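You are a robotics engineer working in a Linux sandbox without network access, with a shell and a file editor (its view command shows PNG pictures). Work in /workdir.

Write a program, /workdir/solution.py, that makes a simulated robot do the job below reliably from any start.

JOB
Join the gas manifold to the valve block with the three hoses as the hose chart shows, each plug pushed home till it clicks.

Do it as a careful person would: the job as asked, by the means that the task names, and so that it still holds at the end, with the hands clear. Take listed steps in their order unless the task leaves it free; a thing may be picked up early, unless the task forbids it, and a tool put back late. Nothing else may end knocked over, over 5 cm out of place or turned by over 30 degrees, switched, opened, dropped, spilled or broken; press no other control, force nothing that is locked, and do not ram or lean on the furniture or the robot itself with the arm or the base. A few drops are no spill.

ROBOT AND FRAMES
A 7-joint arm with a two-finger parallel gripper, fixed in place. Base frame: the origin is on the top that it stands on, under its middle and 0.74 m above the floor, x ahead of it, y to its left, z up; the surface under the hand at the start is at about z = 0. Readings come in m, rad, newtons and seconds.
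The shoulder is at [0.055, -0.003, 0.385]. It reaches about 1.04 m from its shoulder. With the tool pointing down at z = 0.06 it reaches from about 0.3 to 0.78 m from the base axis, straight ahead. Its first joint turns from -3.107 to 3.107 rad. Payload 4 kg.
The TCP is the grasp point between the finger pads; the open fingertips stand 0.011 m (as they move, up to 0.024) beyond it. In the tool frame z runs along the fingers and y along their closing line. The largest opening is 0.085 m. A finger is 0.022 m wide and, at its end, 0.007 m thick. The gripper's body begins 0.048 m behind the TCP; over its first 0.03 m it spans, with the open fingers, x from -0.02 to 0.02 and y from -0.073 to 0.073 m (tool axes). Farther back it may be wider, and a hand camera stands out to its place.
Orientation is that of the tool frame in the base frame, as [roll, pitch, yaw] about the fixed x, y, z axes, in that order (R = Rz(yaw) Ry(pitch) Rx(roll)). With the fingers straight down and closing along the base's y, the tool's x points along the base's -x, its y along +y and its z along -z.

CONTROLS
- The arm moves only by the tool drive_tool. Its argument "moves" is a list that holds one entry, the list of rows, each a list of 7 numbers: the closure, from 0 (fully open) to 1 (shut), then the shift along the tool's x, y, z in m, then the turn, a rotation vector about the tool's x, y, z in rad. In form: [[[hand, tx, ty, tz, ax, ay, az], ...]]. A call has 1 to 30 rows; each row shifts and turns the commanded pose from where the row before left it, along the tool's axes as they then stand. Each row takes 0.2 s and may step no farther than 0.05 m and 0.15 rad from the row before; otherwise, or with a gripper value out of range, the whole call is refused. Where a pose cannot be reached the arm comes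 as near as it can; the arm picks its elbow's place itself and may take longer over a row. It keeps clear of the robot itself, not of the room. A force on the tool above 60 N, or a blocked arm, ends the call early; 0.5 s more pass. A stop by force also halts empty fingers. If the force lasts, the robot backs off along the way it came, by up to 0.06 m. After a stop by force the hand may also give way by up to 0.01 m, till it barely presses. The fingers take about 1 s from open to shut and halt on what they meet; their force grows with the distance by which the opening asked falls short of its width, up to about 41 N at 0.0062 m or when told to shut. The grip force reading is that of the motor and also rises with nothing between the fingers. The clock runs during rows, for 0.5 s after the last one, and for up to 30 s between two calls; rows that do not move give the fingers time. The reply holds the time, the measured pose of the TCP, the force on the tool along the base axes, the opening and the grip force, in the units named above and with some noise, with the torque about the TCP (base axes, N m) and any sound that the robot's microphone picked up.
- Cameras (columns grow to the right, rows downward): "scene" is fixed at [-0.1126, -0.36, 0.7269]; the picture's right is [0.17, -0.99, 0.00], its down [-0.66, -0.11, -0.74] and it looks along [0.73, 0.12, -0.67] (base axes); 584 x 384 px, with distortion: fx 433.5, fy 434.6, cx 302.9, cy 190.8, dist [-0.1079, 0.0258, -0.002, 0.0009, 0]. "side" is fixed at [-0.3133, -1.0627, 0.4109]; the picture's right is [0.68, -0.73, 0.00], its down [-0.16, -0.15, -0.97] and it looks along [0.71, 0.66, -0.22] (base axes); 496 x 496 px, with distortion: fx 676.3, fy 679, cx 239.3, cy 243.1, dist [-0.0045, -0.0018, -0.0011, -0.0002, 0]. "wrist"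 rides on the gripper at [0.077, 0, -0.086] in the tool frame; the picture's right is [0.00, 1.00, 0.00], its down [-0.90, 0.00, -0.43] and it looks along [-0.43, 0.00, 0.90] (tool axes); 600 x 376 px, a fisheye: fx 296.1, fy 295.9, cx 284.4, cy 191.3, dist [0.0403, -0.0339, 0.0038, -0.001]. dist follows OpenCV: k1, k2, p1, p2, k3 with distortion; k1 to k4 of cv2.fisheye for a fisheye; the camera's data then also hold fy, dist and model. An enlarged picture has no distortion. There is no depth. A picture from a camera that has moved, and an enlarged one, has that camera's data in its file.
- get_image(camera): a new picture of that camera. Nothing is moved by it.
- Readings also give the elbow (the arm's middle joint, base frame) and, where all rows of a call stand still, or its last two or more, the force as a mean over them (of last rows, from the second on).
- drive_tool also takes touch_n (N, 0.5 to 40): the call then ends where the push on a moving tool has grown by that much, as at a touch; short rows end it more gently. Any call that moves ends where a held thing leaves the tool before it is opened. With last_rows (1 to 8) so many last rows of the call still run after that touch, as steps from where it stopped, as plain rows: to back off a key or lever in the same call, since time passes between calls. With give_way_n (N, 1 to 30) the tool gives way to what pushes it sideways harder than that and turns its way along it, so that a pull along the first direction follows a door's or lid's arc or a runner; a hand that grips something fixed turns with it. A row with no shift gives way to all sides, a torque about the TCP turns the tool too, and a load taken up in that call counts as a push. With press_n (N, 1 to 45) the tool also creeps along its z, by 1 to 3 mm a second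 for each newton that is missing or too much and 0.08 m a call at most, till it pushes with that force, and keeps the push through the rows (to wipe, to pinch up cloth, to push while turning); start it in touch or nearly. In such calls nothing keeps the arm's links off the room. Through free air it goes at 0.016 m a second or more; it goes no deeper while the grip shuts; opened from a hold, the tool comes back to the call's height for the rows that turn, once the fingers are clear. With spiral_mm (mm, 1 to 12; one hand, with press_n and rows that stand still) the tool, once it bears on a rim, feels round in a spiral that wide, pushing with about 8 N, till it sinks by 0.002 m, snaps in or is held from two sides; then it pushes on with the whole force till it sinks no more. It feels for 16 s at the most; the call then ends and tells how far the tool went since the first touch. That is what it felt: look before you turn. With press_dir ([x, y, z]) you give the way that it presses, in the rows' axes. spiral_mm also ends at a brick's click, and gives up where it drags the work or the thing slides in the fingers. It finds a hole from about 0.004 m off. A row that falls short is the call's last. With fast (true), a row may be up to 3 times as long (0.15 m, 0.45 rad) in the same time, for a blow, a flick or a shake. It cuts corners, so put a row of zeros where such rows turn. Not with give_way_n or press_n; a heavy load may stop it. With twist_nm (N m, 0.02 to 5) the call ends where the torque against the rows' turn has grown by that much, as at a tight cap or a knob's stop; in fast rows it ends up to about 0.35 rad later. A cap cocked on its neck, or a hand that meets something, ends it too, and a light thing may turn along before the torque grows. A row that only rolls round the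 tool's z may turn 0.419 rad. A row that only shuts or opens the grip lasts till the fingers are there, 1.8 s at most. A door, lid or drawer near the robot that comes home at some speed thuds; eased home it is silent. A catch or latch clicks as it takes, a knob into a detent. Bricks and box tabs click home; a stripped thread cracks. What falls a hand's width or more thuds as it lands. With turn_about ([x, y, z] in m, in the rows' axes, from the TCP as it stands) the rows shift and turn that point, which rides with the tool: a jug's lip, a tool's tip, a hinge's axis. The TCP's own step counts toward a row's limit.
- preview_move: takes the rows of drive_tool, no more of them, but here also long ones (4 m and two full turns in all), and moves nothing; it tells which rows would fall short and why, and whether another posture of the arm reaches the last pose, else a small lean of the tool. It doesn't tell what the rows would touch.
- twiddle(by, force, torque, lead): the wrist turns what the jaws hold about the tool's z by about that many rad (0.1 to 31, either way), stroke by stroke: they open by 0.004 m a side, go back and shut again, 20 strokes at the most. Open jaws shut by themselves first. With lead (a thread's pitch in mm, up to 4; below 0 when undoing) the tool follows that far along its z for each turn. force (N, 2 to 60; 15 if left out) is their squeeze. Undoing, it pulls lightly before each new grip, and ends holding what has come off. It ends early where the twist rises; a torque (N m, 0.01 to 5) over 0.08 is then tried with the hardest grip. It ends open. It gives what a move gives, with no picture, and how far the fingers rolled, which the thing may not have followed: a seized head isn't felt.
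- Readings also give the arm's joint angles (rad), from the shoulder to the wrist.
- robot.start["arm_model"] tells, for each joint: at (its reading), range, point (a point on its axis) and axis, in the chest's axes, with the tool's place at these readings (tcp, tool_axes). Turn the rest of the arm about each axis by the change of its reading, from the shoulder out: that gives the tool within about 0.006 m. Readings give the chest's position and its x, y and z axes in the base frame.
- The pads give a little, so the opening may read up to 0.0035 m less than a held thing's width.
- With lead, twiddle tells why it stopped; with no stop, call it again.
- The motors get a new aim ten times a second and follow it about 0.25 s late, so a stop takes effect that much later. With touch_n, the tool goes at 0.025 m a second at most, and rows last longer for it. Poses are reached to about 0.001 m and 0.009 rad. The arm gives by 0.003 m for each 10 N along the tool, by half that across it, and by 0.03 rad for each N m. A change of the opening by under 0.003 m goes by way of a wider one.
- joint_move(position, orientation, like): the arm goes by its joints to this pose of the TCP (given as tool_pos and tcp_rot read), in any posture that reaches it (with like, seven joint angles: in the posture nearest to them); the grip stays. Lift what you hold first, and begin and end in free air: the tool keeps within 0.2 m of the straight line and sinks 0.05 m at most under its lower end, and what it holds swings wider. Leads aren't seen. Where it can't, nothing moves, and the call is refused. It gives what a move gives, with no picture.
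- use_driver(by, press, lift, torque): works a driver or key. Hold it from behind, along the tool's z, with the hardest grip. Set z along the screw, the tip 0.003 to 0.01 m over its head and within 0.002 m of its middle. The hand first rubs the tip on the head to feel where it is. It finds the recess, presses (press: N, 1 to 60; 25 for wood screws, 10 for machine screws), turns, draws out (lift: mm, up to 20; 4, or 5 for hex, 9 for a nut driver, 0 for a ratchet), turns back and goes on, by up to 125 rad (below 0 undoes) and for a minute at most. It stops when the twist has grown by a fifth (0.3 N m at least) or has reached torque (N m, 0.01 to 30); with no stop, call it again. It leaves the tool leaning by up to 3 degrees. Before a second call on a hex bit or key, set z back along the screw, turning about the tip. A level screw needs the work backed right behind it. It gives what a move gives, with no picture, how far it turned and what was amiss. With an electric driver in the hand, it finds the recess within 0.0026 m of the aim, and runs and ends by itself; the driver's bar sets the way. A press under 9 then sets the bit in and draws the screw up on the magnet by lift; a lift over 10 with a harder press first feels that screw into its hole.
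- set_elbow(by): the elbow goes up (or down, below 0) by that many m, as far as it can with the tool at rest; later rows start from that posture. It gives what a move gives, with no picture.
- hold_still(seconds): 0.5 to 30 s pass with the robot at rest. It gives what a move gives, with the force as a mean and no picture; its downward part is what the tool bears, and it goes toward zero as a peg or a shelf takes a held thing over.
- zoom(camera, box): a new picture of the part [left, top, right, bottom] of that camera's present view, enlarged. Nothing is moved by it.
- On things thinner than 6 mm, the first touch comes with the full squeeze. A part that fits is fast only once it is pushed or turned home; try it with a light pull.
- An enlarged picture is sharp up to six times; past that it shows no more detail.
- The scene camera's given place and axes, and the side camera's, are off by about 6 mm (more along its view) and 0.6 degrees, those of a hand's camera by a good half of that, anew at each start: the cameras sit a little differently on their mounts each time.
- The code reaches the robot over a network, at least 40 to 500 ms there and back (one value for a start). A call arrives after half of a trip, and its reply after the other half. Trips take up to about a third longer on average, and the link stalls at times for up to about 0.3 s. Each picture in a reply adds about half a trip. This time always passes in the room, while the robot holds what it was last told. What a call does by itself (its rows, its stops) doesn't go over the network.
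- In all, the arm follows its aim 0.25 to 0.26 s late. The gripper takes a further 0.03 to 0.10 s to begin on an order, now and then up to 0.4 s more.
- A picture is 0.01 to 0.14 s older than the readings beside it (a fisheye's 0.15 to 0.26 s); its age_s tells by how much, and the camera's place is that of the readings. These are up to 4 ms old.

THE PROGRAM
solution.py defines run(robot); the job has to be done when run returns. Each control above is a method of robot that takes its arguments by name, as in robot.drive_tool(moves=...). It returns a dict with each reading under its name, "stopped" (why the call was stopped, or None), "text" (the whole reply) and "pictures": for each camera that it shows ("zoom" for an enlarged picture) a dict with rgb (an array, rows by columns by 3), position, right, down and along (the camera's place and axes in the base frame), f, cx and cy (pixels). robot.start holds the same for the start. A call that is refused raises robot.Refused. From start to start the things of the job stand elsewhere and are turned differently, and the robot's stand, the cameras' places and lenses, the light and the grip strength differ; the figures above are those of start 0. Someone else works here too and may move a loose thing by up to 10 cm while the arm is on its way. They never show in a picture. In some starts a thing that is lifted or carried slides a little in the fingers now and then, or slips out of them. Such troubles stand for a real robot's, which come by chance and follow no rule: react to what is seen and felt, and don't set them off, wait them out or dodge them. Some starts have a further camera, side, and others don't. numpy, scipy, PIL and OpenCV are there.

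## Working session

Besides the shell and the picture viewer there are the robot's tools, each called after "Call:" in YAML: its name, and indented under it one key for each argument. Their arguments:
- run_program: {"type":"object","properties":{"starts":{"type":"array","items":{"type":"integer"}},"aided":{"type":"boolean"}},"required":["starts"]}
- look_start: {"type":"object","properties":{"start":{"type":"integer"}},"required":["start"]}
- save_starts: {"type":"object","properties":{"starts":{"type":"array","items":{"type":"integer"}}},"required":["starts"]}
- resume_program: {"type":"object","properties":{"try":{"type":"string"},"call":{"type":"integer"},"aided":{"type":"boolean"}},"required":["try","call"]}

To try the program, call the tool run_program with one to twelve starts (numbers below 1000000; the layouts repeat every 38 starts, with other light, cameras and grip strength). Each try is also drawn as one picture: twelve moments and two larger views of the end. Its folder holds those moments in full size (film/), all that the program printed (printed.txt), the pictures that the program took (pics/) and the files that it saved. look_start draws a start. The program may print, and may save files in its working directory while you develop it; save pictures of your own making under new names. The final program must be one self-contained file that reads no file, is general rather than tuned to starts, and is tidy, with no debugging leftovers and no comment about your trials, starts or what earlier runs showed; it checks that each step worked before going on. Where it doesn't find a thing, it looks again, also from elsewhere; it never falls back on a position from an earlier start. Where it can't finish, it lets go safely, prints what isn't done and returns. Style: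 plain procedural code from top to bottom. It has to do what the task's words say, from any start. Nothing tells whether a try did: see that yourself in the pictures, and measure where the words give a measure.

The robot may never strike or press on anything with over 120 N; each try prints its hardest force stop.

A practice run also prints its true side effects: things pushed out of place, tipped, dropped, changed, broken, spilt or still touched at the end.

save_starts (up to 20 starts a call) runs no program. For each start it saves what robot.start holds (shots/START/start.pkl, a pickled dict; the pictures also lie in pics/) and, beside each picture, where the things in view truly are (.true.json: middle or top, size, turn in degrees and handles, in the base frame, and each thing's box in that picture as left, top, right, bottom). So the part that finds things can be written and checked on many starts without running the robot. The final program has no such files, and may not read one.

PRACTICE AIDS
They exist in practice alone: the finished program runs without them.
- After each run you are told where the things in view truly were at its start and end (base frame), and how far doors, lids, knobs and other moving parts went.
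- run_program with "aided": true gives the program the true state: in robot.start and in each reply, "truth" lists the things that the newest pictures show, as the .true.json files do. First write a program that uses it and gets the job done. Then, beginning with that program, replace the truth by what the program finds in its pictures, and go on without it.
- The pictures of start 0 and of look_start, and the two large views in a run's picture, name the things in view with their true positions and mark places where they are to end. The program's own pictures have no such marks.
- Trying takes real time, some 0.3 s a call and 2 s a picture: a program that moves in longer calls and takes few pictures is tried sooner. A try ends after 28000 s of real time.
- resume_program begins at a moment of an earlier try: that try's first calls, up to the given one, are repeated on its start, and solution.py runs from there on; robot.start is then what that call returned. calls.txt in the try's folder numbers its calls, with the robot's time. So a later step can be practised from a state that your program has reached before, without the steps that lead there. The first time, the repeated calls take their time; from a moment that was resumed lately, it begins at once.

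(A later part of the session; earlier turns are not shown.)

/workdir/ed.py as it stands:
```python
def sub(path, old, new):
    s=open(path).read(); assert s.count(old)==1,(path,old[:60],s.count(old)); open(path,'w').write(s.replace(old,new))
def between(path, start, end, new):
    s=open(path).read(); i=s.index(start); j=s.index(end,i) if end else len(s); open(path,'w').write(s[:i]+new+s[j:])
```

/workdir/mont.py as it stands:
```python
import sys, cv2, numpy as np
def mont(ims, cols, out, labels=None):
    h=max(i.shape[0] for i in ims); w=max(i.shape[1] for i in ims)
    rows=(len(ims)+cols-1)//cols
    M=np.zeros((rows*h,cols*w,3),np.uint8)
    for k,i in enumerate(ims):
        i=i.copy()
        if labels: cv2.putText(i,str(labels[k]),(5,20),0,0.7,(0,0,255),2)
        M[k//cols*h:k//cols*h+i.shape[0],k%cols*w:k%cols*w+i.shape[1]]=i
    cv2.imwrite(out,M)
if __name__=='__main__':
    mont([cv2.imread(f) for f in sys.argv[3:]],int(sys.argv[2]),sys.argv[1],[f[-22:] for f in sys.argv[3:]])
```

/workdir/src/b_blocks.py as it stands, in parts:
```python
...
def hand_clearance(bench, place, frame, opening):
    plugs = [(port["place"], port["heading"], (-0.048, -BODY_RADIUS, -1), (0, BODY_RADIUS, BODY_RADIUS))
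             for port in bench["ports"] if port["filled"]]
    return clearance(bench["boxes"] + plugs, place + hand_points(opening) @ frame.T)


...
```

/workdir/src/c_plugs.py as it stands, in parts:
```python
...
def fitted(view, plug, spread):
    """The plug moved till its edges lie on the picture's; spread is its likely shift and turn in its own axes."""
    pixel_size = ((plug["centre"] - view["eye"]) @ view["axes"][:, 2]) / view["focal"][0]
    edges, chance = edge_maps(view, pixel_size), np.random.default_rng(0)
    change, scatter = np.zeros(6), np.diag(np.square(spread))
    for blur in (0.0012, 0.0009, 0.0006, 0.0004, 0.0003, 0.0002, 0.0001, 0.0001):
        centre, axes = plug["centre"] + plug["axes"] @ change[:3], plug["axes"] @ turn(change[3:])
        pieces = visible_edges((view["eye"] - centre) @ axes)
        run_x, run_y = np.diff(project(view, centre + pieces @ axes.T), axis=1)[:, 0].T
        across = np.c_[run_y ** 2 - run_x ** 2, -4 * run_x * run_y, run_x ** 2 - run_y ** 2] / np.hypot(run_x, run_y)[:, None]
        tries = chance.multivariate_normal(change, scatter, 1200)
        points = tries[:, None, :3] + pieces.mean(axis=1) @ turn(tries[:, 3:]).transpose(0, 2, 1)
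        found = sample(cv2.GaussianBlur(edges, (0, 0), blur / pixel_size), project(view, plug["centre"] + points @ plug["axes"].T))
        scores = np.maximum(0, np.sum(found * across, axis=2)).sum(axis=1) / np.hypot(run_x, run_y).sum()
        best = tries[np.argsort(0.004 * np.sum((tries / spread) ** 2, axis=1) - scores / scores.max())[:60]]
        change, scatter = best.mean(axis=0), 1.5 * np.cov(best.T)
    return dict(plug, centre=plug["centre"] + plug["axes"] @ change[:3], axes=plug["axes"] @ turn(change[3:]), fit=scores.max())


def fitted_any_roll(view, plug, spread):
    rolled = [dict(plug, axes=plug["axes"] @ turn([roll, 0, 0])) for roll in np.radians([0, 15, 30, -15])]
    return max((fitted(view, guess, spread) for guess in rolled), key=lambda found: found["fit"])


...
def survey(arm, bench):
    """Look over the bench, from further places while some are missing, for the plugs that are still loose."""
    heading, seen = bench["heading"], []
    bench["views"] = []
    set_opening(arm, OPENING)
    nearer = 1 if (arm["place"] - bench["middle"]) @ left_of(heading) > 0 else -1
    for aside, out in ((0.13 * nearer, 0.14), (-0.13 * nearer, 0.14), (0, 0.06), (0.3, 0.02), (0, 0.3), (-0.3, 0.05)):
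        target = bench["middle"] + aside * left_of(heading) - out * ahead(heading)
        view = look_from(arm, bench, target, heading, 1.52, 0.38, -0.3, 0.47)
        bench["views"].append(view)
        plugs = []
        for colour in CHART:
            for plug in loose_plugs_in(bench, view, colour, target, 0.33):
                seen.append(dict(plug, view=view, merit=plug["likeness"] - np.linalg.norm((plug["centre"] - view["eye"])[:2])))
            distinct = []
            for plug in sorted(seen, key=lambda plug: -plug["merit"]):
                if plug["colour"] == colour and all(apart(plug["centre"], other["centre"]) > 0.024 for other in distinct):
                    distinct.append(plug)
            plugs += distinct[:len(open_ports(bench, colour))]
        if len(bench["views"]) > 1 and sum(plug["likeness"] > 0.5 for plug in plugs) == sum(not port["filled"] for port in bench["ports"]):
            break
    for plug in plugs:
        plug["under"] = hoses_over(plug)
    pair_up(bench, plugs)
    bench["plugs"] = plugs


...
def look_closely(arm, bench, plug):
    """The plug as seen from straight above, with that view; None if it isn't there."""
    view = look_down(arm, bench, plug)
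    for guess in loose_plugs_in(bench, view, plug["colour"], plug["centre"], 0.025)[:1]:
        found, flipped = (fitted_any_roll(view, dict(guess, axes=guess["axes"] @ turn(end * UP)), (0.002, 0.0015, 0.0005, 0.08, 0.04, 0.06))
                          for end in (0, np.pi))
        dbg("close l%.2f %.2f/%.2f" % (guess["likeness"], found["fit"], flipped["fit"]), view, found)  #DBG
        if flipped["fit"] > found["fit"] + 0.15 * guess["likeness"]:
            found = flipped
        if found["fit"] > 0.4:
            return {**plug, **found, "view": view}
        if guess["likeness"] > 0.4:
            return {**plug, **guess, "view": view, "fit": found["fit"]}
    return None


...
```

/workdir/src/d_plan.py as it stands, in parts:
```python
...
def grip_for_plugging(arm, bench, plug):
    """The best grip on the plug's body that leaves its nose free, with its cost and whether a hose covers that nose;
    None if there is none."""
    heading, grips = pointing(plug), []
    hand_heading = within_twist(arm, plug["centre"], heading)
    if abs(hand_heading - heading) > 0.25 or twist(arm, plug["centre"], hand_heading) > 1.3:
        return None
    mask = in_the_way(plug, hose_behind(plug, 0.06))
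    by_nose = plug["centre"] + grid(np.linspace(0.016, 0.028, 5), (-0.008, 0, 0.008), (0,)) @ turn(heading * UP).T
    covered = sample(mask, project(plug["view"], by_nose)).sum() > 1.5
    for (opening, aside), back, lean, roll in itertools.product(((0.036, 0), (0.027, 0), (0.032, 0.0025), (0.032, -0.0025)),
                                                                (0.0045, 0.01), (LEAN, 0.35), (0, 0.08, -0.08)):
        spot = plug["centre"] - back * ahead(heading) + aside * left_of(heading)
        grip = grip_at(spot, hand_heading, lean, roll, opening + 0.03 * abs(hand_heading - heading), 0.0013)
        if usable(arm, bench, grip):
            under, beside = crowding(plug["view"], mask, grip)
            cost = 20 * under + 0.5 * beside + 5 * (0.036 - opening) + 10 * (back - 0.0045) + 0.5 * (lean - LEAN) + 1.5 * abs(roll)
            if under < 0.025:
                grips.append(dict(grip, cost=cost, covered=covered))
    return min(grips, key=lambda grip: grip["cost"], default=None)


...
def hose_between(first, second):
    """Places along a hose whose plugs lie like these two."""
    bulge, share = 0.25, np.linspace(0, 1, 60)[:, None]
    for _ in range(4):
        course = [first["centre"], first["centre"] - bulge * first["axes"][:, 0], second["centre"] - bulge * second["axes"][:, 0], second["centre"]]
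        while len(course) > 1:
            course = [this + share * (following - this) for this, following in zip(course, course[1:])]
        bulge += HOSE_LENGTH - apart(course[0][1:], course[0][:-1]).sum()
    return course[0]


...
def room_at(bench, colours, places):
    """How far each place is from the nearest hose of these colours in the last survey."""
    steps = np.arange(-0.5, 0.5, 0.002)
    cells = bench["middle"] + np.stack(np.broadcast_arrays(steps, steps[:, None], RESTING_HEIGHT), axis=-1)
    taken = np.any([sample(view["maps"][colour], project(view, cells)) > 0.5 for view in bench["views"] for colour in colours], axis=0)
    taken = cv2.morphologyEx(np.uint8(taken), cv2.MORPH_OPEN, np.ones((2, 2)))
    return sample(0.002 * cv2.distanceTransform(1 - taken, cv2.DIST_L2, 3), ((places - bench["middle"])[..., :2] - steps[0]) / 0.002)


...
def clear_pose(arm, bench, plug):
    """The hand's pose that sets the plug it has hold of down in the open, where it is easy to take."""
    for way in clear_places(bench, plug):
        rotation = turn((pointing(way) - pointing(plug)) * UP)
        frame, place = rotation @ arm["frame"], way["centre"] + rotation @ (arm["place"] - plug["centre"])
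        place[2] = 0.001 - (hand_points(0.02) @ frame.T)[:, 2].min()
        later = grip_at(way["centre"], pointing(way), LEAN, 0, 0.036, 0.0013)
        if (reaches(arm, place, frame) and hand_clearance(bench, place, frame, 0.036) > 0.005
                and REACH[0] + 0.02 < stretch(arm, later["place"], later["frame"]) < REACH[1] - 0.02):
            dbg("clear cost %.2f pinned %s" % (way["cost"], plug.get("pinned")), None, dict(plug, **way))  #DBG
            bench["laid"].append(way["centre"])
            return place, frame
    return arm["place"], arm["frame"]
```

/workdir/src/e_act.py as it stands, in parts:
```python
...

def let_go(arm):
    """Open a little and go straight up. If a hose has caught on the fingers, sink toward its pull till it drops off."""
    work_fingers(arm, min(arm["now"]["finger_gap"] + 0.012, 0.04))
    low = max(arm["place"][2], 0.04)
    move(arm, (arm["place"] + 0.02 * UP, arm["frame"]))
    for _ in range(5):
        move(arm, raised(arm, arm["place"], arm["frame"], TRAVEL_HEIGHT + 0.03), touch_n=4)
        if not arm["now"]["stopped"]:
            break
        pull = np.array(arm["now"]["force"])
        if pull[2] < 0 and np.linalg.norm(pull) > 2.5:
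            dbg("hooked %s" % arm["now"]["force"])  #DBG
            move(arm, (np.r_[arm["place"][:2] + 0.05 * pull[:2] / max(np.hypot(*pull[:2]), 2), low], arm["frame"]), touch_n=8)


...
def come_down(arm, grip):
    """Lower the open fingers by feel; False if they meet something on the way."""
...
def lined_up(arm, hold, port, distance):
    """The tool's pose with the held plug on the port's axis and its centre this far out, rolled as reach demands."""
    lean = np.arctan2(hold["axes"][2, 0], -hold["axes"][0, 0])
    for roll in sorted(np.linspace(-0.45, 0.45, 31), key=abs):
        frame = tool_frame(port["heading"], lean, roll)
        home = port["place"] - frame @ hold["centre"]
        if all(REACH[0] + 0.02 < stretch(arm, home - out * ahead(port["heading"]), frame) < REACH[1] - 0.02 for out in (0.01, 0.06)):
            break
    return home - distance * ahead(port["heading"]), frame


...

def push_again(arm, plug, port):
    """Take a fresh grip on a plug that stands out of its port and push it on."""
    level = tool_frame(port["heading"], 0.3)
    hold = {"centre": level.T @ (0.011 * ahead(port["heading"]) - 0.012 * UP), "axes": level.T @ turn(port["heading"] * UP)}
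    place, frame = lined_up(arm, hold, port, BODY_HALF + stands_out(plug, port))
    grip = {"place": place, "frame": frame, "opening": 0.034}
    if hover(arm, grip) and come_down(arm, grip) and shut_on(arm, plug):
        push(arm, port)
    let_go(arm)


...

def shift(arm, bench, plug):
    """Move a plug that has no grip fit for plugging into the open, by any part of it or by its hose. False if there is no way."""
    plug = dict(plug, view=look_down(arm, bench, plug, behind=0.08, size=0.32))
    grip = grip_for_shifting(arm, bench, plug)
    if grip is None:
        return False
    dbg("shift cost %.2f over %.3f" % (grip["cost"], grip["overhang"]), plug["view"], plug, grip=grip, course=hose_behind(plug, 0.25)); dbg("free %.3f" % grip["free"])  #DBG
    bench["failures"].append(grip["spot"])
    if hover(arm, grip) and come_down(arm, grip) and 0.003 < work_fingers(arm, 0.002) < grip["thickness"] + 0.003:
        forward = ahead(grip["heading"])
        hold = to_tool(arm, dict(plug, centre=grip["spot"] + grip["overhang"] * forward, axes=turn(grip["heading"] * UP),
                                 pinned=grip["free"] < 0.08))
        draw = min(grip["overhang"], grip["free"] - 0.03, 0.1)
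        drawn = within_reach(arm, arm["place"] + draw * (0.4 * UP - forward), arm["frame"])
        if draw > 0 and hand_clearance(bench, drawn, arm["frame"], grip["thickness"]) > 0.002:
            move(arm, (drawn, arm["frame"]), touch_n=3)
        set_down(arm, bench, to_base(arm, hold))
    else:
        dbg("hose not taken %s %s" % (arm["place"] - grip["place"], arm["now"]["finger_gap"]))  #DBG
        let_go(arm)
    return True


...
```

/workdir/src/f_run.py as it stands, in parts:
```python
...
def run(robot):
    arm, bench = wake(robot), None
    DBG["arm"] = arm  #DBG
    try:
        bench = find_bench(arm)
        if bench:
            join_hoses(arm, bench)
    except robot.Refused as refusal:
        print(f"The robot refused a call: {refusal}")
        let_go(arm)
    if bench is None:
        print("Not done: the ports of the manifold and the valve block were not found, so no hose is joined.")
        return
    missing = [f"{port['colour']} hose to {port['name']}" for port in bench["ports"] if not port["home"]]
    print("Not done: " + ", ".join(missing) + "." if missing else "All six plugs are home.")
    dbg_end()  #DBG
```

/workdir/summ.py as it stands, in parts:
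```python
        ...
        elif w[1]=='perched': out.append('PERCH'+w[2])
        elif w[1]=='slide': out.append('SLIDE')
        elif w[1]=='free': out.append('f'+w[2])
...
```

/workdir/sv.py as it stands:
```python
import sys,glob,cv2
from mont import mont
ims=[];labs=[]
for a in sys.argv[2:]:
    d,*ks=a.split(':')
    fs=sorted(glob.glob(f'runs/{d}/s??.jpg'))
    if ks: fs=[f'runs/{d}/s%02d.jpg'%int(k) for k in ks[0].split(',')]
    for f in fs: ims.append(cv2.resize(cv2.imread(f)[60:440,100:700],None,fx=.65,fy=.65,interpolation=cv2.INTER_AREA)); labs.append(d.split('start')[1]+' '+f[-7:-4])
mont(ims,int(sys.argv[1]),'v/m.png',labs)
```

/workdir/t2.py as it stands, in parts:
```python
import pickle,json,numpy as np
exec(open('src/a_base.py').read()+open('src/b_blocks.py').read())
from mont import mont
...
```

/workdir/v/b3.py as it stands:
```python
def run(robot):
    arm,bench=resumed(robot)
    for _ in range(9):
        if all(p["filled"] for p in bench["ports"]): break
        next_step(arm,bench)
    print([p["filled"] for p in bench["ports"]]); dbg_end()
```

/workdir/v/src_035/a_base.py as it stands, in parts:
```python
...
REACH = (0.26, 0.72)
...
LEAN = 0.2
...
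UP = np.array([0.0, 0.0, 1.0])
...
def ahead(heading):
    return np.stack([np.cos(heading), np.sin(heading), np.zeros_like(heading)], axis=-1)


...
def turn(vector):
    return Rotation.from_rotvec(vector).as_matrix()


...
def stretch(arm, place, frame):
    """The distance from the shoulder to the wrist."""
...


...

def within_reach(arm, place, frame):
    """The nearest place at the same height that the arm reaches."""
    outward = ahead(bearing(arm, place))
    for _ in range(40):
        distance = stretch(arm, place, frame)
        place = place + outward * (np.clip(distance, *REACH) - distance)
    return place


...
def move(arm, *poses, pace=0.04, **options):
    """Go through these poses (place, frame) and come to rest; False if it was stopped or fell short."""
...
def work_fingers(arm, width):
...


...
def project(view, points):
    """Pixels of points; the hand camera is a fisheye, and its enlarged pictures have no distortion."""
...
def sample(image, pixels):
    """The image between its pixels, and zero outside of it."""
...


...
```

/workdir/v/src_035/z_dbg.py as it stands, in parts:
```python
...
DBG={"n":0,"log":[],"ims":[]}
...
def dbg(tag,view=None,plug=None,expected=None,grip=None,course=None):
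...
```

```bash
cd /workdir && python3 - <<'E'
from ed import *
e='src/e_act.py'
between(e,'def let_go(arm):','    for _ in range(5):','''def let_go(arm, bench):
    """Open a little, and wider after a short rise so that no hose stays wedged between the fingers; then go straight up.
    If a hose has caught on them all the same, sink toward its pull till it drops off."""
    work_fingers(arm, min(arm["now"]["finger_gap"] + 0.012, 0.04))
    low = max(arm["place"][2], 0.04)
    move(arm, (arm["place"] + 0.02 * UP, arm["frame"]))
    if arm["now"]["finger_gap"] < 0.028:
        work_fingers(arm, 0.06 if hand_clearance(bench, arm["place"], arm["frame"], 0.06) > 0 else 0.03)
''')
s=open(e).read().replace('let_go(arm)','let_go(arm, bench)').replace('def push_again(arm, plug, port)','def push_again(arm, bench, plug, port)').replace('    push_again(arm, plug, port)','    push_again(arm, bench, plug, port)')
open(e,'w').write(s)
sub(e,'def shift(arm, bench, plug):','''def pinch(arm, grip):
    """Shut the fingers on a hose or a plug; if they stay empty, try higher up, where it would hang over another hose."""
    for rise in (0.0, 0.025):
        if rise:
            work_fingers(arm, grip["opening"])
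            move(arm, (arm["place"] + rise * UP, arm["frame"]))
            dbg("higher")  #DBG
        if work_fingers(arm, 0.002) > 0.003:
            return arm["now"]["finger_gap"] < grip["thickness"] + 0.003
    return False


def shift(arm, bench, plug):''')
sub(e,'''come_down(arm, grip) and 0.003 < work_fingers(arm, 0.002) < grip["thickness"] + 0.003:''','''come_down(arm, grip) and pinch(arm, grip):''')
sub('src/f_run.py','''        let_go(arm)
''','''        if bench:
            let_go(arm, bench)
''')
sub('summ.py',"        elif w[1]=='slide'","        elif w[1]=='higher': out.append('HIGHER')\n        elif w[1]=='slide'")
E
grep -n "let_go\|push_again" src/*.py | cut -c1-110; awk '$2>798 && $2<812' runs/037_start118/calls.txt; head -3 runs/037_start118/calls.txt; python3 mk.py runs/037_start118 v/b3.py
```

```text
src/e_act.py:15:def let_go(arm, bench):
src/e_act.py:168:def push_again(arm, bench, plug, port):
src/e_act.py:176:    let_go(arm, bench)
src/e_act.py:203:            let_go(arm, bench)
src/e_act.py:234:    let_go(arm, bench)
src/e_act.py:268:        let_go(arm, bench)
src/e_act.py:289:        let_go(arm, bench)
src/e_act.py:309:            let_go(arm, bench)
src/e_act.py:341:                push_again(arm, bench, plug, port)
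src/f_run.py:49:            let_go(arm, bench)
382 800.1 s drive_tool
383 802.8 s drive_tool
384 803.8 s drive_tool
385 804.1 s zoom
386 807.0 s drive_tool
387 808.0 s drive_tool
388 808.2 s zoom
389 811.8 s drive_tool
1 1.5 s drive_tool
2 4.9 s joint_move
3 6.7 s drive_tool
```

Call:
resume_program:
  try: "037_start118"
  call: 383

```text
start 118: the program ran to its end; ended at 1192 s after 182 calls; force stops 0; side effects: none; picture: runs/038_start118/film.png
truly, at the start (base frame, m): blue hose middle [0.702, -0.32, 0.004]; blue plug middle [0.625, -0.198, 0.009], turned 12.0 degrees; blue plug middle [0.722, -0.177, 0.009], turned 12.0 degrees; black hose middle [0.418, -0.314, 0.004]; black plug middle [0.4, -0.171, 0.009], turned -13.0 degrees; black plug middle [0.498, -0.193, 0.009], turned -14.0 degrees; yellow hose middle [0.533, -0.26, 0.007]; yellow plug middle [0.446, -0.144, 0.01], turned 20.0 degrees; yellow plug middle [0.551, -0.114, 0.009], turned 12.0 degrees
truly, at the end (base frame, m): blue hose middle [0.581, -0.209, 0.028]; blue plug middle [0.436, -0.092, 0.045], turned 2.0 degrees; blue plug middle [0.724, -0.092, 0.045], turned -2.0 degrees; black hose middle [0.603, -0.215, 0.021]; black plug middle [0.49, -0.092, 0.045], turned 1.0 degrees; black plug middle [0.67, -0.092, 0.044], turned 0.0 degrees; yellow hose middle [0.65, -0.213, 0.027]; yellow plug middle [0.545, -0.092, 0.045], turned 1.0 degrees; yellow plug middle [0.779, -0.092, 0.045], turned -2.0 degrees; hose chart middle [0.575, 0.128, 0.161], turned -1.0 degrees
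[True, True, True, True, True, True]
takes 2 failed 1 parks 0 shifts 4 pushes 3 surveys 6 contorted 0 port looks 0
```

```bash
cd /workdir && python3 summ.py 038;  awk '$2>728 && $2<745' runs/037_start118/calls.txt; grep "survey 2 " runs/037_start118/log.txt | cut -c1-80
```

```text
038_start118 THUD@803 SHIFT@818:yel(0.05,0.09,-58)o0.053 f0.102 HIGHER to(-0.02,0.09,37)c0.12 SHIFT@880:yel(0.01,0.06,-34)o0.041 f0.114 to(-0.01,0.13,44)c0.36 touch@912 HOOKED@912 SHIFT@941:yel(0.02,0.07,-37)o0.095 f0.054 to(-0.02,0.09,37)c0.41 touch@979 HOOKED@979 SHIFT@1007:yel(0.03,0.05,-21)o0.041 f0.120 HIGHER to(0.02,0.10,33)c0.46 yel>AIR(0.00,0.04,-0) FAILED@1072[False 0.0364] yel>AIR(0.00,0.04,-0) PERCH0.020 NOCLICK13.8: NOCLICK4.7: touch@1166 2nd:False
351 728.7 s drive_tool
352 729.9 s drive_tool
353 734.4 s drive_tool
354 735.8 s drive_tool
355 737.0 s drive_tool
356 741.9 s drive_tool
357 743.7 s drive_tool
358 744.7 s drive_tool
749 survey 2 (2 views) yel(-0.05 0.02) l0.82 c4.0
```

```bash
cd /workdir && tail -22 runs/038_start118/log.txt | cut -c1-135; python3 - <<'E'
import re,cv2
from mont import mont
d='/workdir/runs/038_start118/'
ks=[int(re.search(r'#(\d+)',l)[1]) for l in open(d+'log.txt') if ' hand ' in l or ' hover ' in l]
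ims=[cv2.resize(cv2.imread(d+'s%02d.jpg'%k)[60:400,230:570],(320,320)) for k in (2,3,4,5)]+[cv2.resize(cv2.imread(d+'d%03d.jpg'%k),(320,320)) for k in ks[-8:]]
mont(ims,4,'v/m.png')
E
```

```text
1031 clear cost 0.46 pinned False yellow uv(0.020 0.100) h33 fit 0.36
1061 survey 5 (3 views) yel(0.00 0.04) l1.00 c0.1
1065 close l1.00 0.44/0.43 yellow uv(0.001 0.040) h-0 fit 0.44 #9
1065 take yellow to AIR cost 0.13 open 0.036 yellow uv(0.001 0.040) h-0 fit 0.44 #10
1072 hover yellow uv(0.001 0.033) h1 fit 0.37 #11
1072 failed: hold False gap 0.0364 stopped None
1089 survey 6 (3 views) yel(0.00 0.04) l1.00 c1.1
1093 close l1.00 0.45/0.43 yellow uv(0.002 0.041) h-0 fit 0.45 #12
1093 take yellow to AIR cost 0.13 open 0.036 yellow uv(0.002 0.041) h-0 fit 0.45 #13
1101 hover yellow uv(0.001 0.036) h1 fit 0.52 #14
1101 perched 0.020
1119 hand yellow uv(-0.062 0.057) h3 fit 0.47 d(0.5 0.1 2.9) r(-28 -6 1) gap 0.0180 #15
1142 push AIR clicked False left 13.8: None
1145 hand yellow uv(-0.063 0.045) h-1 fit 0.45 d(2.5 0.4 -2.8) r(0 9 -0) gap 0.0180 #16
1159 push AIR clicked False left 4.7: stopped in row 5: it sank and bears agai
1160 hand yellow uv(-0.062 0.019) h-2 fit 0.50 d(-1.4 0.0 -0.0) r(0 0 1) gap 0.0180 #17
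   1166 *  | stopped in row 16: the force on the tool changed by as much as was ask | f2 
1166 hand yellow uv(-0.062 0.018) h-2 fit 0.50 d(-0.8 -0.1 -0.1) r(-1 -1 -0) gap 0.0180 #18
1166 second False   
1171 hand yellow uv(-0.062 0.041) h-3 fit 0.48 d(3.0 0.1 -0.3) r(-0 1 -1) gap 0.0180 #19
   1184 * snap | stopped in row 5: it sank and bears again, or is held from two sides;  | f1 
1184 push AIR clicked True left -1.1: stopped in row 5: it sank and bears agai
```

View /workdir/v/m.png

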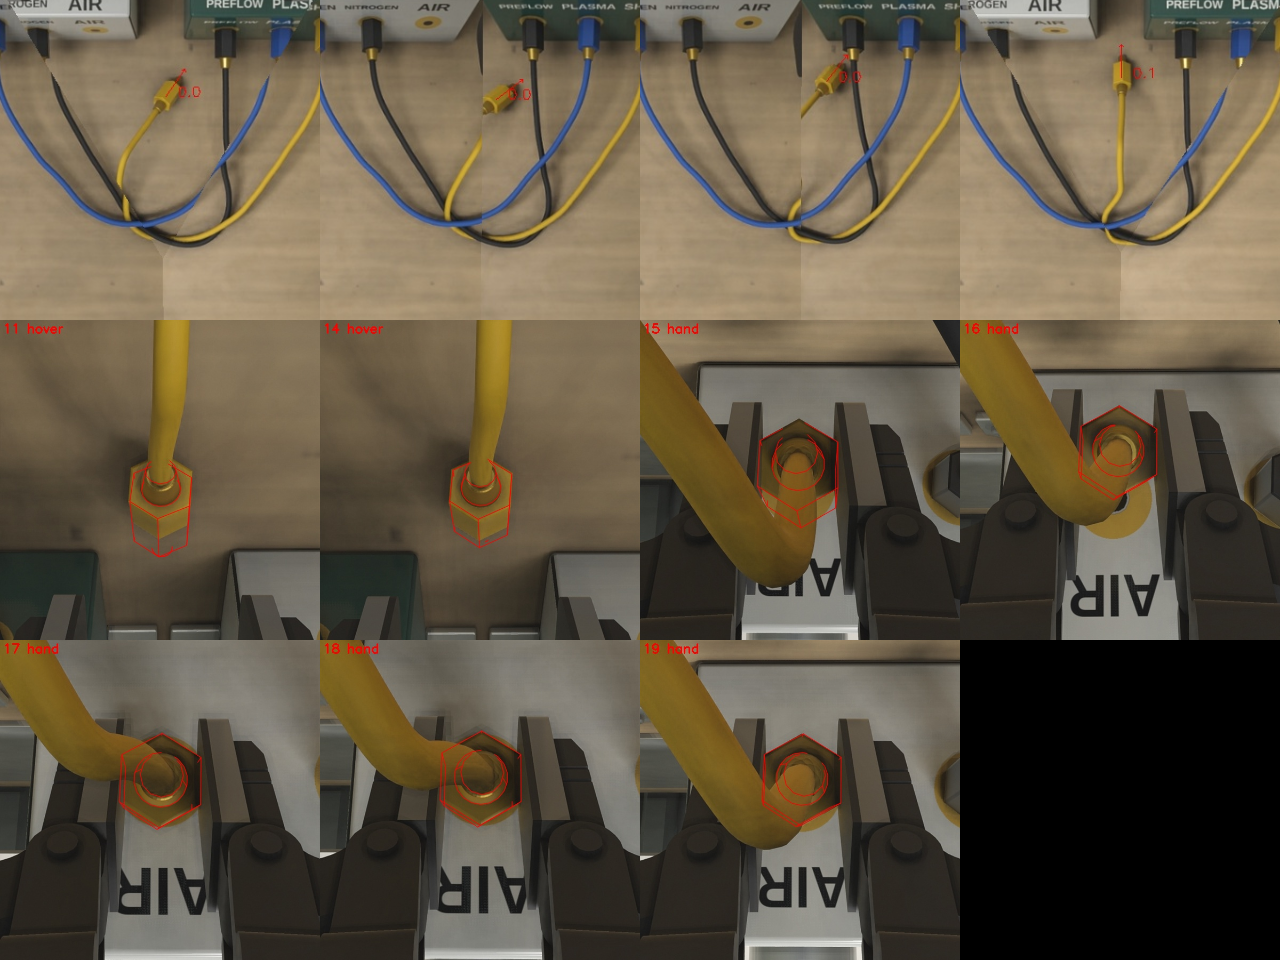

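```bash
cd /workdir && grep " close " runs/0{20,22,30,34,35}_start*/log.txt | awk '{split($4,a,"/"); l=substr($3,2); n++; if (a[1]<0.42 && a[2]<0.42 && l>0.6) {split($1,b,"/"); c[b[2]]++}} END {print n; for (k in c) print k, c[k]}'; python3 mk.py runs/037_start118 v/b3.py
```

```text
697
022_start53 1
035_start105 6
030_start67 17
```

Call:
resume_program:
  try: "037_start118"
  call: 356

```text
start 118: the program ran to its end; ended at 860 s after 57 calls; force stops 0; side effects: none; picture: runs/039_start118/film.png
truly, at the start (base frame, m): blue hose middle [0.702, -0.32, 0.004]; blue plug middle [0.625, -0.198, 0.009], turned 12.0 degrees; blue plug middle [0.722, -0.177, 0.009], turned 12.0 degrees; black hose middle [0.418, -0.314, 0.004]; black plug middle [0.4, -0.171, 0.009], turned -13.0 degrees; black plug middle [0.498, -0.193, 0.009], turned -14.0 degrees; yellow hose middle [0.533, -0.26, 0.007]; yellow plug middle [0.446, -0.144, 0.01], turned 20.0 degrees; yellow plug middle [0.551, -0.114, 0.009], turned 12.0 degrees
truly, at the end (base frame, m): blue hose middle [0.581, -0.209, 0.03]; blue plug middle [0.435, -0.091, 0.045], turned 1.0 degrees; blue plug middle [0.724, -0.092, 0.045], turned -2.0 degrees; black hose middle [0.606, -0.216, 0.023]; black plug middle [0.491, -0.092, 0.045], turned 2.0 degrees; black plug middle [0.67, -0.092, 0.045], turned 0.0 degrees; yellow hose middle [0.648, -0.214, 0.026]; yellow plug middle [0.545, -0.091, 0.045], turned 1.0 degrees; yellow plug middle [0.779, -0.092, 0.045], turned -2.0 degrees; hose chart middle [0.575, 0.128, 0.161], turned -1.0 degrees
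[True, True, True, True, True, True]
takes 1 failed 0 parks 0 shifts 1 pushes 1 surveys 2 contorted 0 port looks 0
```

```bash
cd /workdir && python3 summ.py 039; python3 sv.py 4 039_start118
```

```text
039_start118 SHIFT@758:yel(-0.05,0.02,-40)o0.065 f0.114 touch@778 to(-0.02,0.09,37)c0.13 yel>AIR(0.00,0.04,-29)
```

```bash
cd /workdir && python3 - <<'E'
from ed import *
c='src/c_plugs.py'; d='src/d_plan.py'; e='src/e_act.py'
sub(c,'''        found = sample(cv2.GaussianBlur(edges, (0, 0), blur / pixel_size), project(view, plug["centre"] + points @ plug["axes"].T))
''','''        pixels = project(view, plug["centre"] + points @ plug["axes"].T)
        found = sample(cv2.GaussianBlur(edges, (0, 0), blur / pixel_size), pixels)
''')
sub(c,'''        if len(bench["views"]) > 1 and sum(plug["likeness"] > 0.5 for plug in plugs) == sum(not port["filled"] for port in bench["ports"]):
''','''        missing = sum(not port["filled"] for port in bench["ports"]) - sum(plug["likeness"] > 0.5 for plug in plugs)
        if len(bench["views"]) > 1 and not missing:
''')
sub(c,'''        found, flipped = (fitted_any_roll(view, dict(guess, axes=guess["axes"] @ turn(end * UP)), (0.002, 0.0015, 0.0005, 0.08, 0.04, 0.06))
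                          for end in (0, np.pi))
''','''        either_way = [dict(guess, axes=guess["axes"] @ turn(end * UP)) for end in (0, np.pi)]
        found, flipped = (fitted_any_roll(view, way, (0.002, 0.0015, 0.0005, 0.08, 0.04, 0.06)) for way in either_way)
''')
sub(d,'''            cost = 20 * under + 0.5 * beside + 5 * (0.036 - opening) + 10 * (back - 0.0045) + 0.5 * (lean - LEAN) + 1.5 * abs(roll)
''','''            cost = (20 * under + 0.5 * beside + 5 * (0.036 - opening) + 10 * (back - 0.0045)
                    + 0.5 * (lean - LEAN) + 1.5 * abs(roll))
''')
sub(d,'''        course = [first["centre"], first["centre"] - bulge * first["axes"][:, 0], second["centre"] - bulge * second["axes"][:, 0], second["centre"]]
''','''        course = [first["centre"], *(end["centre"] - bulge * end["axes"][:, 0] for end in (first, second)), second["centre"]]
''')
sub(d,'''    taken = np.any([sample(view["maps"][colour], project(view, cells)) > 0.5 for view in bench["views"] for colour in colours], axis=0)
    taken = cv2.morphologyEx(np.uint8(taken), cv2.MORPH_OPEN, np.ones((2, 2)))
    return sample(0.002 * cv2.distanceTransform(1 - taken, cv2.DIST_L2, 3), ((places - bench["middle"])[..., :2] - steps[0]) / 0.002)
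''','''    shown = [sample(view["maps"][colour], project(view, cells)) > 0.5 for view in bench["views"] for colour in colours]
    taken = cv2.morphologyEx(np.uint8(np.any(shown, axis=0)), cv2.MORPH_OPEN, np.ones((2, 2)))
    room = 0.002 * cv2.distanceTransform(1 - taken, cv2.DIST_L2, 3)
    return sample(room, ((places - bench["middle"])[..., :2] - steps[0]) / 0.002)
''')
sub(e,'''        if all(REACH[0] + 0.02 < stretch(arm, home - out * ahead(port["heading"]), frame) < REACH[1] - 0.02 for out in (0.01, 0.06)):
''','''        if all(reaches_easily(arm, home - out * ahead(port["heading"]), frame) for out in (0.01, 0.06)):
''')
sub(d,'''and REACH[0] + 0.02 < stretch(arm, later["place"], later["frame"]) < REACH[1] - 0.02):''','''and reaches_easily(arm, later["place"], later["frame"])):''')
sub('src/a_base.py','def within_reach(arm, place, frame):','''def reaches_easily(arm, place, frame):
    return REACH[0] + 0.02 < stretch(arm, place, frame) < REACH[1] - 0.02


def within_reach(arm, place, frame):''')
E
python3 build.py final; python3 lint.py; python3 build.py; rm -rf v/src_040; cp -r src v/src_040; python3 -c "print([(l,l+114 if l>=20 else l+152) for l in (29,4,18,33,15,9,24,30,20,17,13,2)])"
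```

```text
1348 lines
unused ['run']
move undefined {'pace'}
go_upright unused locals {None}
longest 130 0 False False
1430 lines
[(29, 143), (4, 156), (18, 170), (33, 147), (15, 167), (9, 161), (24, 138), (30, 144), (20, 134), (17, 169), (13, 165), (2, 154)]
```

Call:
run_program:
  starts: [143,156,170,147,167,161,138,144,134,169,165,154]

```text
start 143: the program ran to its end; ended at 497 s after 256 calls; force stops 0; side effects: none; picture: runs/040_start143/film.png
truly, at the start (base frame, m): blue hose middle [0.764, -0.03, 0.006]; blue plug middle [0.765, 0.115, 0.009], turned -19.0 degrees; blue plug middle [0.857, 0.079, 0.009], turned -21.0 degrees; black hose middle [0.309, 0.034, 0.004]; black plug middle [0.32, 0.178, 0.009], turned -25.0 degrees; black plug middle [0.411, 0.136, 0.009], turned -25.0 degrees; yellow hose middle [0.687, -0.081, 0.006]; yellow plug middle [0.57, 0.004, 0.009], turned 34.0 degrees; yellow plug middle [0.653, 0.057, 0.01], turned 37.0 degrees; hose chart middle [0.657, 0.39, 0.161], turned -3.0 degrees
truly, at the end (base frame, m): blue hose middle [0.595, 0.053, 0.032]; blue plug middle [0.436, 0.159, 0.045], turned 3.0 degrees; blue plug middle [0.725, 0.159, 0.045], turned 0.0 degrees; black hose middle [0.552, 0.056, 0.029]; black plug middle [0.49, 0.159, 0.045], turned 0.0 degrees; black plug middle [0.669, 0.159, 0.045], turned -3.0 degrees; yellow hose middle [0.638, 0.042, 0.034]; yellow plug middle [0.545, 0.159, 0.045], turned -1.0 degrees; yellow plug middle [0.779, 0.159, 0.045], turned -3.0 degrees; hose chart middle [0.657, 0.39, 0.161], turned -3.0 degrees
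All six plugs are home.
takes 6 failed 0 parks 1 shifts 0 pushes 6 surveys 7 contorted 0 port looks 6

start 156: the simulator could not run this start; take another

start 170: the program ran to its end; ended at 618 s after 292 calls; force stops 0; side effects: none; picture: runs/040_start170/film.png
truly, at the start (base frame, m): blue hose middle [0.745, -0.065, 0.007]; blue plug middle [0.684, 0.067, 0.01], turned 7.0 degrees; blue plug middle [0.763, 0.071, 0.01], turned 17.0 degrees; black hose middle [0.221, 0.126, 0.004]; black plug middle [0.238, 0.269, 0.009], turned -27.0 degrees; black plug middle [0.327, 0.223, 0.009], turned -27.0 degrees; yellow hose middle [0.709, 0.022, 0.004]; yellow plug middle [0.588, 0.107, 0.009], turned 34.0 degrees; yellow plug middle [0.675, 0.158, 0.009], turned 38.0 degrees; hose chart middle [0.55, 0.437, 0.161], turned -4.0 degrees
truly, at the end (base frame, m): blue hose middle [0.545, 0.094, 0.03]; blue plug middle [0.385, 0.209, 0.045], turned 1.0 degrees; blue plug middle [0.675, 0.209, 0.045], turned -1.0 degrees; black hose middle [0.53, 0.079, 0.022]; black plug middle [0.44, 0.209, 0.045], turned 0.0 degrees; black plug middle [0.62, 0.208, 0.044], turned -2.0 degrees; yellow hose middle [0.591, 0.089, 0.025]; yellow plug middle [0.495, 0.209, 0.045], turned 0.0 degrees; yellow plug middle [0.73, 0.209, 0.045], turned -1.0 degrees; hose chart middle [0.55, 0.437, 0.161], turned -4.0 degrees
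All six plugs are home.
takes 6 failed 0 parks 0 shifts 3 pushes 6 surveys 9 contorted 0 port looks 6

start 147: the program ran to its end; ended at 2553 s after 1357 calls; force stops 0; side effects: none; picture: runs/040_start147/film.png
truly, at the start (base frame, m): blue hose middle [0.506, 0.587, 0.003]; blue plug middle [0.407, 0.483, 0.009], turned 117.0 degrees; blue plug middle [0.363, 0.572, 0.009], turned 116.0 degrees; black hose middle [0.423, 0.224, 0.004]; black plug middle [0.279, 0.232, 0.009], turned 67.0 degrees; black plug middle [0.319, 0.324, 0.009], turned 67.0 degrees; yellow hose middle [0.426, 0.452, 0.004]; yellow plug middle [0.287, 0.414, 0.009], turned 85.0 degrees; yellow plug middle [0.296, 0.514, 0.009], turned 85.0 degrees
truly, at the end (base frame, m): blue hose middle [0.307, 0.433, 0.024]; blue plug middle [0.191, 0.286, 0.045], turned 91.0 degrees; blue plug middle [0.192, 0.574, 0.045], turned 88.0 degrees; black hose middle [0.332, 0.391, 0.02]; black plug middle [0.192, 0.34, 0.045], turned 90.0 degrees; black plug middle [0.212, 0.492, 0.011], turned 73.0 degrees; yellow hose middle [0.316, 0.511, 0.022]; yellow plug middle [0.191, 0.395, 0.045], turned 90.0 degrees; yellow plug middle [0.192, 0.629, 0.045], turned 88.0 degrees; hose chart middle [-0.002, 0.458, 0.161], turned 90.0 degrees
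Not done: black hose to PREFLOW.
takes 11 failed 4 parks 2 shifts 23 pushes 7 surveys 36 contorted 6 port looks 18

start 167: the program ran to its end; ended at 525 s after 256 calls; force stops 0; side effects: none; picture: runs/040_start167/film.png
truly, at the start (base frame, m): blue hose middle [0.698, -0.464, 0.003]; blue plug middle [0.595, -0.362, 0.009], turned 26.0 degrees; blue plug middle [0.686, -0.32, 0.009], turned 25.0 degrees; black hose middle [0.481, -0.315, 0.004]; black plug middle [0.383, -0.21, 0.009], turned 23.0 degrees; black plug middle [0.475, -0.171, 0.009], turned 23.0 degrees; yellow hose middle [0.585, -0.33, 0.006]; yellow plug middle [0.578, -0.183, 0.009], turned -24.0 degrees; yellow plug middle [0.669, -0.224, 0.009], turned -24.0 degrees; hose chart middle [0.544, 0.092, 0.161], turned -1.0 degrees
truly, at the end (base frame, m): blue hose middle [0.531, -0.257, 0.023]; blue plug middle [0.385, -0.141, 0.045], turned 1.0 degrees; blue plug middle [0.674, -0.142, 0.045], turned -2.0 degrees; black hose middle [0.529, -0.272, 0.024]; black plug middle [0.44, -0.142, 0.045], turned 0.0 degrees; black plug middle [0.62, -0.142, 0.045], turned -1.0 degrees; yellow hose middle [0.617, -0.263, 0.025]; yellow plug middle [0.495, -0.141, 0.045], turned 0.0 degrees; yellow plug middle [0.73, -0.142, 0.045], turned -1.0 degrees; hose chart middle [0.544, 0.092, 0.161], turned -1.0 degrees
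All six plugs are home.
takes 6 failed 0 parks 0 shifts 2 pushes 6 surveys 8 contorted 0 port looks 6

start 161: the program ran to its end; ended at 559 s after 277 calls; force stops 0; side effects: none; picture: runs/040_start161/film.png
truly, at the start (base frame, m): blue hose middle [0.795, 0.338, 0.004]; blue plug middle [0.66, 0.388, 0.009], turned 50.0 degrees; blue plug middle [0.725, 0.464, 0.009], turned 50.0 degrees; black hose middle [0.523, 0.163, 0.004]; black plug middle [0.379, 0.179, 0.009], turned 63.0 degrees; black plug middle [0.424, 0.268, 0.009], turned 63.0 degrees; yellow hose middle [0.649, 0.225, 0.004]; yellow plug middle [0.507, 0.249, 0.009], turned 60.0 degrees; yellow plug middle [0.557, 0.336, 0.009], turned 60.0 degrees; hose chart middle [0.209, 0.501, 0.161], turned 45.0 degrees
truly, at the end (base frame, m): blue hose middle [0.531, 0.309, 0.03]; blue plug middle [0.337, 0.279, 0.045], turned 47.0 degrees; blue plug middle [0.542, 0.483, 0.045], turned 44.0 degrees; black hose middle [0.531, 0.289, 0.025]; black plug middle [0.376, 0.317, 0.045], turned 46.0 degrees; black plug middle [0.503, 0.444, 0.045], turned 44.0 degrees; yellow hose middle [0.566, 0.338, 0.028]; yellow plug middle [0.414, 0.356, 0.045], turned 44.0 degrees; yellow plug middle [0.58, 0.522, 0.045], turned 43.0 degrees; hose chart middle [0.209, 0.501, 0.161], turned 45.0 degrees
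All six plugs are home.
takes 6 failed 0 parks 0 shifts 2 pushes 6 surveys 8 contorted 0 port looks 6

start 138: the program ran to its end; ended at 629 s after 369 calls; force stops 0; side effects: none; picture: runs/040_start138/film.png
truly, at the start (base frame, m): blue hose middle [0.7, -0.147, 0.005]; blue plug middle [0.616, -0.023, 0.01], turned 19.0 degrees; blue plug middle [0.718, -0.009, 0.01], turned 17.0 degrees; black hose middle [0.614, 0.033, 0.006]; black plug middle [0.509, 0.131, 0.009], turned 27.0 degrees; black plug middle [0.597, 0.177, 0.009], turned 26.0 degrees; yellow hose middle [0.693, -0.033, 0.004]; yellow plug middle [0.61, 0.086, 0.009], turned 16.0 degrees; yellow plug middle [0.707, 0.11, 0.009], turned 15.0 degrees
truly, at the end (base frame, m): blue hose middle [0.581, 0.041, 0.03]; blue plug middle [0.435, 0.159, 0.045], turned 1.0 degrees; blue plug middle [0.725, 0.158, 0.045], turned -2.0 degrees; black hose middle [0.578, 0.029, 0.023]; black plug middle [0.49, 0.158, 0.045], turned 0.0 degrees; black plug middle [0.67, 0.158, 0.045], turned 0.0 degrees; yellow hose middle [0.663, 0.034, 0.023]; yellow plug middle [0.545, 0.159, 0.045], turned 1.0 degrees; yellow plug middle [0.78, 0.158, 0.045], turned -1.0 degrees; hose chart middle [0.614, 0.408, 0.161], turned 1.0 degrees
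All six plugs are home.
takes 6 failed 0 parks 0 shifts 3 pushes 6 surveys 9 contorted 0 port looks 6

start 144: the program ran to its end; ended at 537 s after 274 calls; force stops 0; side effects: none; picture: runs/040_start144/film.png
truly, at the start (base frame, m): blue hose middle [0.797, -0.255, 0.004]; blue plug middle [0.724, -0.131, 0.009], turned 10.0 degrees; blue plug middle [0.822, -0.113, 0.009], turned 10.0 degrees; black hose middle [0.243, -0.203, 0.004]; black plug middle [0.29, -0.066, 0.009], turned -39.0 degrees; black plug middle [0.367, -0.129, 0.009], turned -39.0 degrees; yellow hose middle [0.504, -0.31, 0.004]; yellow plug middle [0.4, -0.21, 0.009], turned 26.0 degrees; yellow plug middle [0.49, -0.166, 0.009], turned 26.0 degrees; hose chart middle [0.521, 0.184, 0.161], turned 0.0 degrees
truly, at the end (base frame, m): blue hose middle [0.545, -0.156, 0.025]; blue plug middle [0.386, -0.041, 0.045], turned 2.0 degrees; blue plug middle [0.675, -0.042, 0.045], turned -1.0 degrees; black hose middle [0.547, -0.166, 0.023]; black plug middle [0.441, -0.041, 0.045], turned 1.0 degrees; black plug middle [0.62, -0.042, 0.045], turned 0.0 degrees; yellow hose middle [0.589, -0.16, 0.026]; yellow plug middle [0.495, -0.041, 0.045], turned 1.0 degrees; yellow plug middle [0.729, -0.042, 0.045], turned -2.0 degrees; hose chart middle [0.521, 0.184, 0.161], turned 0.0 degrees
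All six plugs are home.
takes 6 failed 0 parks 1 shifts 1 pushes 6 surveys 8 contorted 1 port looks 6

start 134: the program ran to its end; ended at 483 s after 263 calls; force stops 0; side effects: none; picture: runs/040_start134/film.png
truly, at the start (base frame, m): blue hose middle [0.324, -0.684, 0.004]; blue plug middle [0.412, -0.57, 0.009], turned -58.0 degrees; blue plug middle [0.465, -0.655, 0.009], turned -58.0 degrees; black hose middle [0.101, -0.521, 0.004]; black plug middle [0.112, -0.377, 0.009], turned -25.0 degrees; black plug middle [0.203, -0.419, 0.009], turned -25.0 degrees; yellow hose middle [0.115, -0.608, 0.006]; yellow plug middle [0.115, -0.462, 0.009], turned -19.0 degrees; yellow plug middle [0.209, -0.499, 0.009], turned -21.0 degrees
truly, at the end (base frame, m): blue hose middle [0.227, -0.522, 0.029]; blue plug middle [0.208, -0.337, 0.045], turned -44.0 degrees; blue plug middle [0.412, -0.542, 0.045], turned -46.0 degrees; black hose middle [0.218, -0.531, 0.022]; black plug middle [0.247, -0.376, 0.045], turned -45.0 degrees; black plug middle [0.373, -0.503, 0.045], turned -47.0 degrees; yellow hose middle [0.28, -0.586, 0.023]; yellow plug middle [0.286, -0.415, 0.044], turned -45.0 degrees; yellow plug middle [0.451, -0.581, 0.045], turned -46.0 degrees; hose chart middle [0.457, -0.223, 0.161], turned -46.0 degrees
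All six plugs are home.
takes 6 failed 0 parks 0 shifts 2 pushes 6 surveys 8 contorted 0 port looks 6

start 169: the program ran to its end; ended at 518 s after 290 calls; force stops 0; side effects: none; picture: runs/040_start169/film.png
truly, at the start (base frame, m): blue hose middle [0.624, -0.37, 0.004]; blue plug middle [0.621, -0.225, 0.009], turned -19.0 degrees; blue plug middle [0.715, -0.258, 0.009], turned -19.0 degrees; black hose middle [0.449, -0.322, 0.006]; black plug middle [0.427, -0.179, 0.009], turned -11.0 degrees; black plug middle [0.527, -0.199, 0.009], turned -13.0 degrees; yellow hose middle [0.52, -0.256, 0.004]; yellow plug middle [0.513, -0.112, 0.009], turned -18.0 degrees; yellow plug middle [0.608, -0.142, 0.009], turned -18.0 degrees
truly, at the end (base frame, m): blue hose middle [0.48, -0.209, 0.03]; blue plug middle [0.335, -0.091, 0.045], turned 1.0 degrees; blue plug middle [0.625, -0.091, 0.045], turned -1.0 degrees; black hose middle [0.481, -0.221, 0.022]; black plug middle [0.39, -0.091, 0.045], turned 0.0 degrees; black plug middle [0.57, -0.092, 0.045], turned -1.0 degrees; yellow hose middle [0.559, -0.216, 0.024]; yellow plug middle [0.445, -0.091, 0.045], turned 0.0 degrees; yellow plug middle [0.68, -0.091, 0.045], turned -1.0 degrees; hose chart middle [0.576, 0.145, 0.161], turned -1.0 degrees
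All six plugs are home.
takes 6 failed 0 parks 0 shifts 2 pushes 6 surveys 8 contorted 0 port looks 6

start 165: the program ran to its end; ended at 570 s after 274 calls; force stops 0; side effects: none; picture: runs/040_start165/film.png
truly, at the start (base frame, m): blue hose middle [0.557, 0.471, 0.004]; blue plug middle [0.469, 0.585, 0.009], turned 17.0 degrees; blue plug middle [0.564, 0.615, 0.009], turned 17.0 degrees; black hose middle [0.375, 0.277, 0.007]; black plug middle [0.228, 0.282, 0.009], turned 70.0 degrees; black plug middle [0.269, 0.366, 0.009], turned 72.0 degrees; yellow hose middle [0.394, 0.385, 0.004]; yellow plug middle [0.29, 0.481, 0.009], turned 27.0 degrees; yellow plug middle [0.376, 0.53, 0.009], turned 28.0 degrees
truly, at the end (base frame, m): blue hose middle [0.38, 0.44, 0.027]; blue plug middle [0.195, 0.42, 0.045], turned 45.0 degrees; blue plug middle [0.4, 0.625, 0.045], turned 45.0 degrees; black hose middle [0.391, 0.432, 0.02]; black plug middle [0.234, 0.459, 0.045], turned 45.0 degrees; black plug middle [0.362, 0.586, 0.044], turned 44.0 degrees; yellow hose middle [0.444, 0.492, 0.026]; yellow plug middle [0.273, 0.498, 0.045], turned 45.0 degrees; yellow plug middle [0.439, 0.664, 0.045], turned 45.0 degrees; hose chart middle [0.201, 0.745, 0.161], turned 42.0 degrees
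All six plugs are home.
takes 6 failed 0 parks 2 shifts 1 pushes 6 surveys 9 contorted 0 port looks 6

start 154: the program ran to its end; ended at 577 s after 272 calls; force stops 0; side effects: none; picture: runs/040_start154/film.png
truly, at the start (base frame, m): blue hose middle [0.846, -0.248, 0.004]; blue plug middle [0.74, -0.151, 0.009], turned 27.0 degrees; blue plug middle [0.829, -0.105, 0.009], turned 27.0 degrees; black hose middle [0.348, -0.092, 0.004]; black plug middle [0.39, 0.046, 0.009], turned -37.0 degrees; black plug middle [0.469, -0.014, 0.009], turned -37.0 degrees; yellow hose middle [0.484, -0.244, 0.004]; yellow plug middle [0.46, -0.102, 0.009], turned -11.0 degrees; yellow plug middle [0.558, -0.12, 0.009], turned -11.0 degrees
truly, at the end (base frame, m): blue hose middle [0.579, -0.058, 0.026]; blue plug middle [0.436, 0.059, 0.045], turned 1.0 degrees; blue plug middle [0.724, 0.058, 0.045], turned -2.0 degrees; black hose middle [0.559, -0.066, 0.027]; black plug middle [0.49, 0.059, 0.045], turned 0.0 degrees; black plug middle [0.67, 0.058, 0.045], turned -1.0 degrees; yellow hose middle [0.66, -0.066, 0.023]; yellow plug middle [0.545, 0.059, 0.045], turned 0.0 degrees; yellow plug middle [0.78, 0.058, 0.045], turned -1.0 degrees; hose chart middle [0.546, 0.288, 0.161], turned 1.0 degrees
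All six plugs are home.
takes 6 failed 0 parks 2 shifts 1 pushes 6 surveys 9 contorted 0 port looks 6
```

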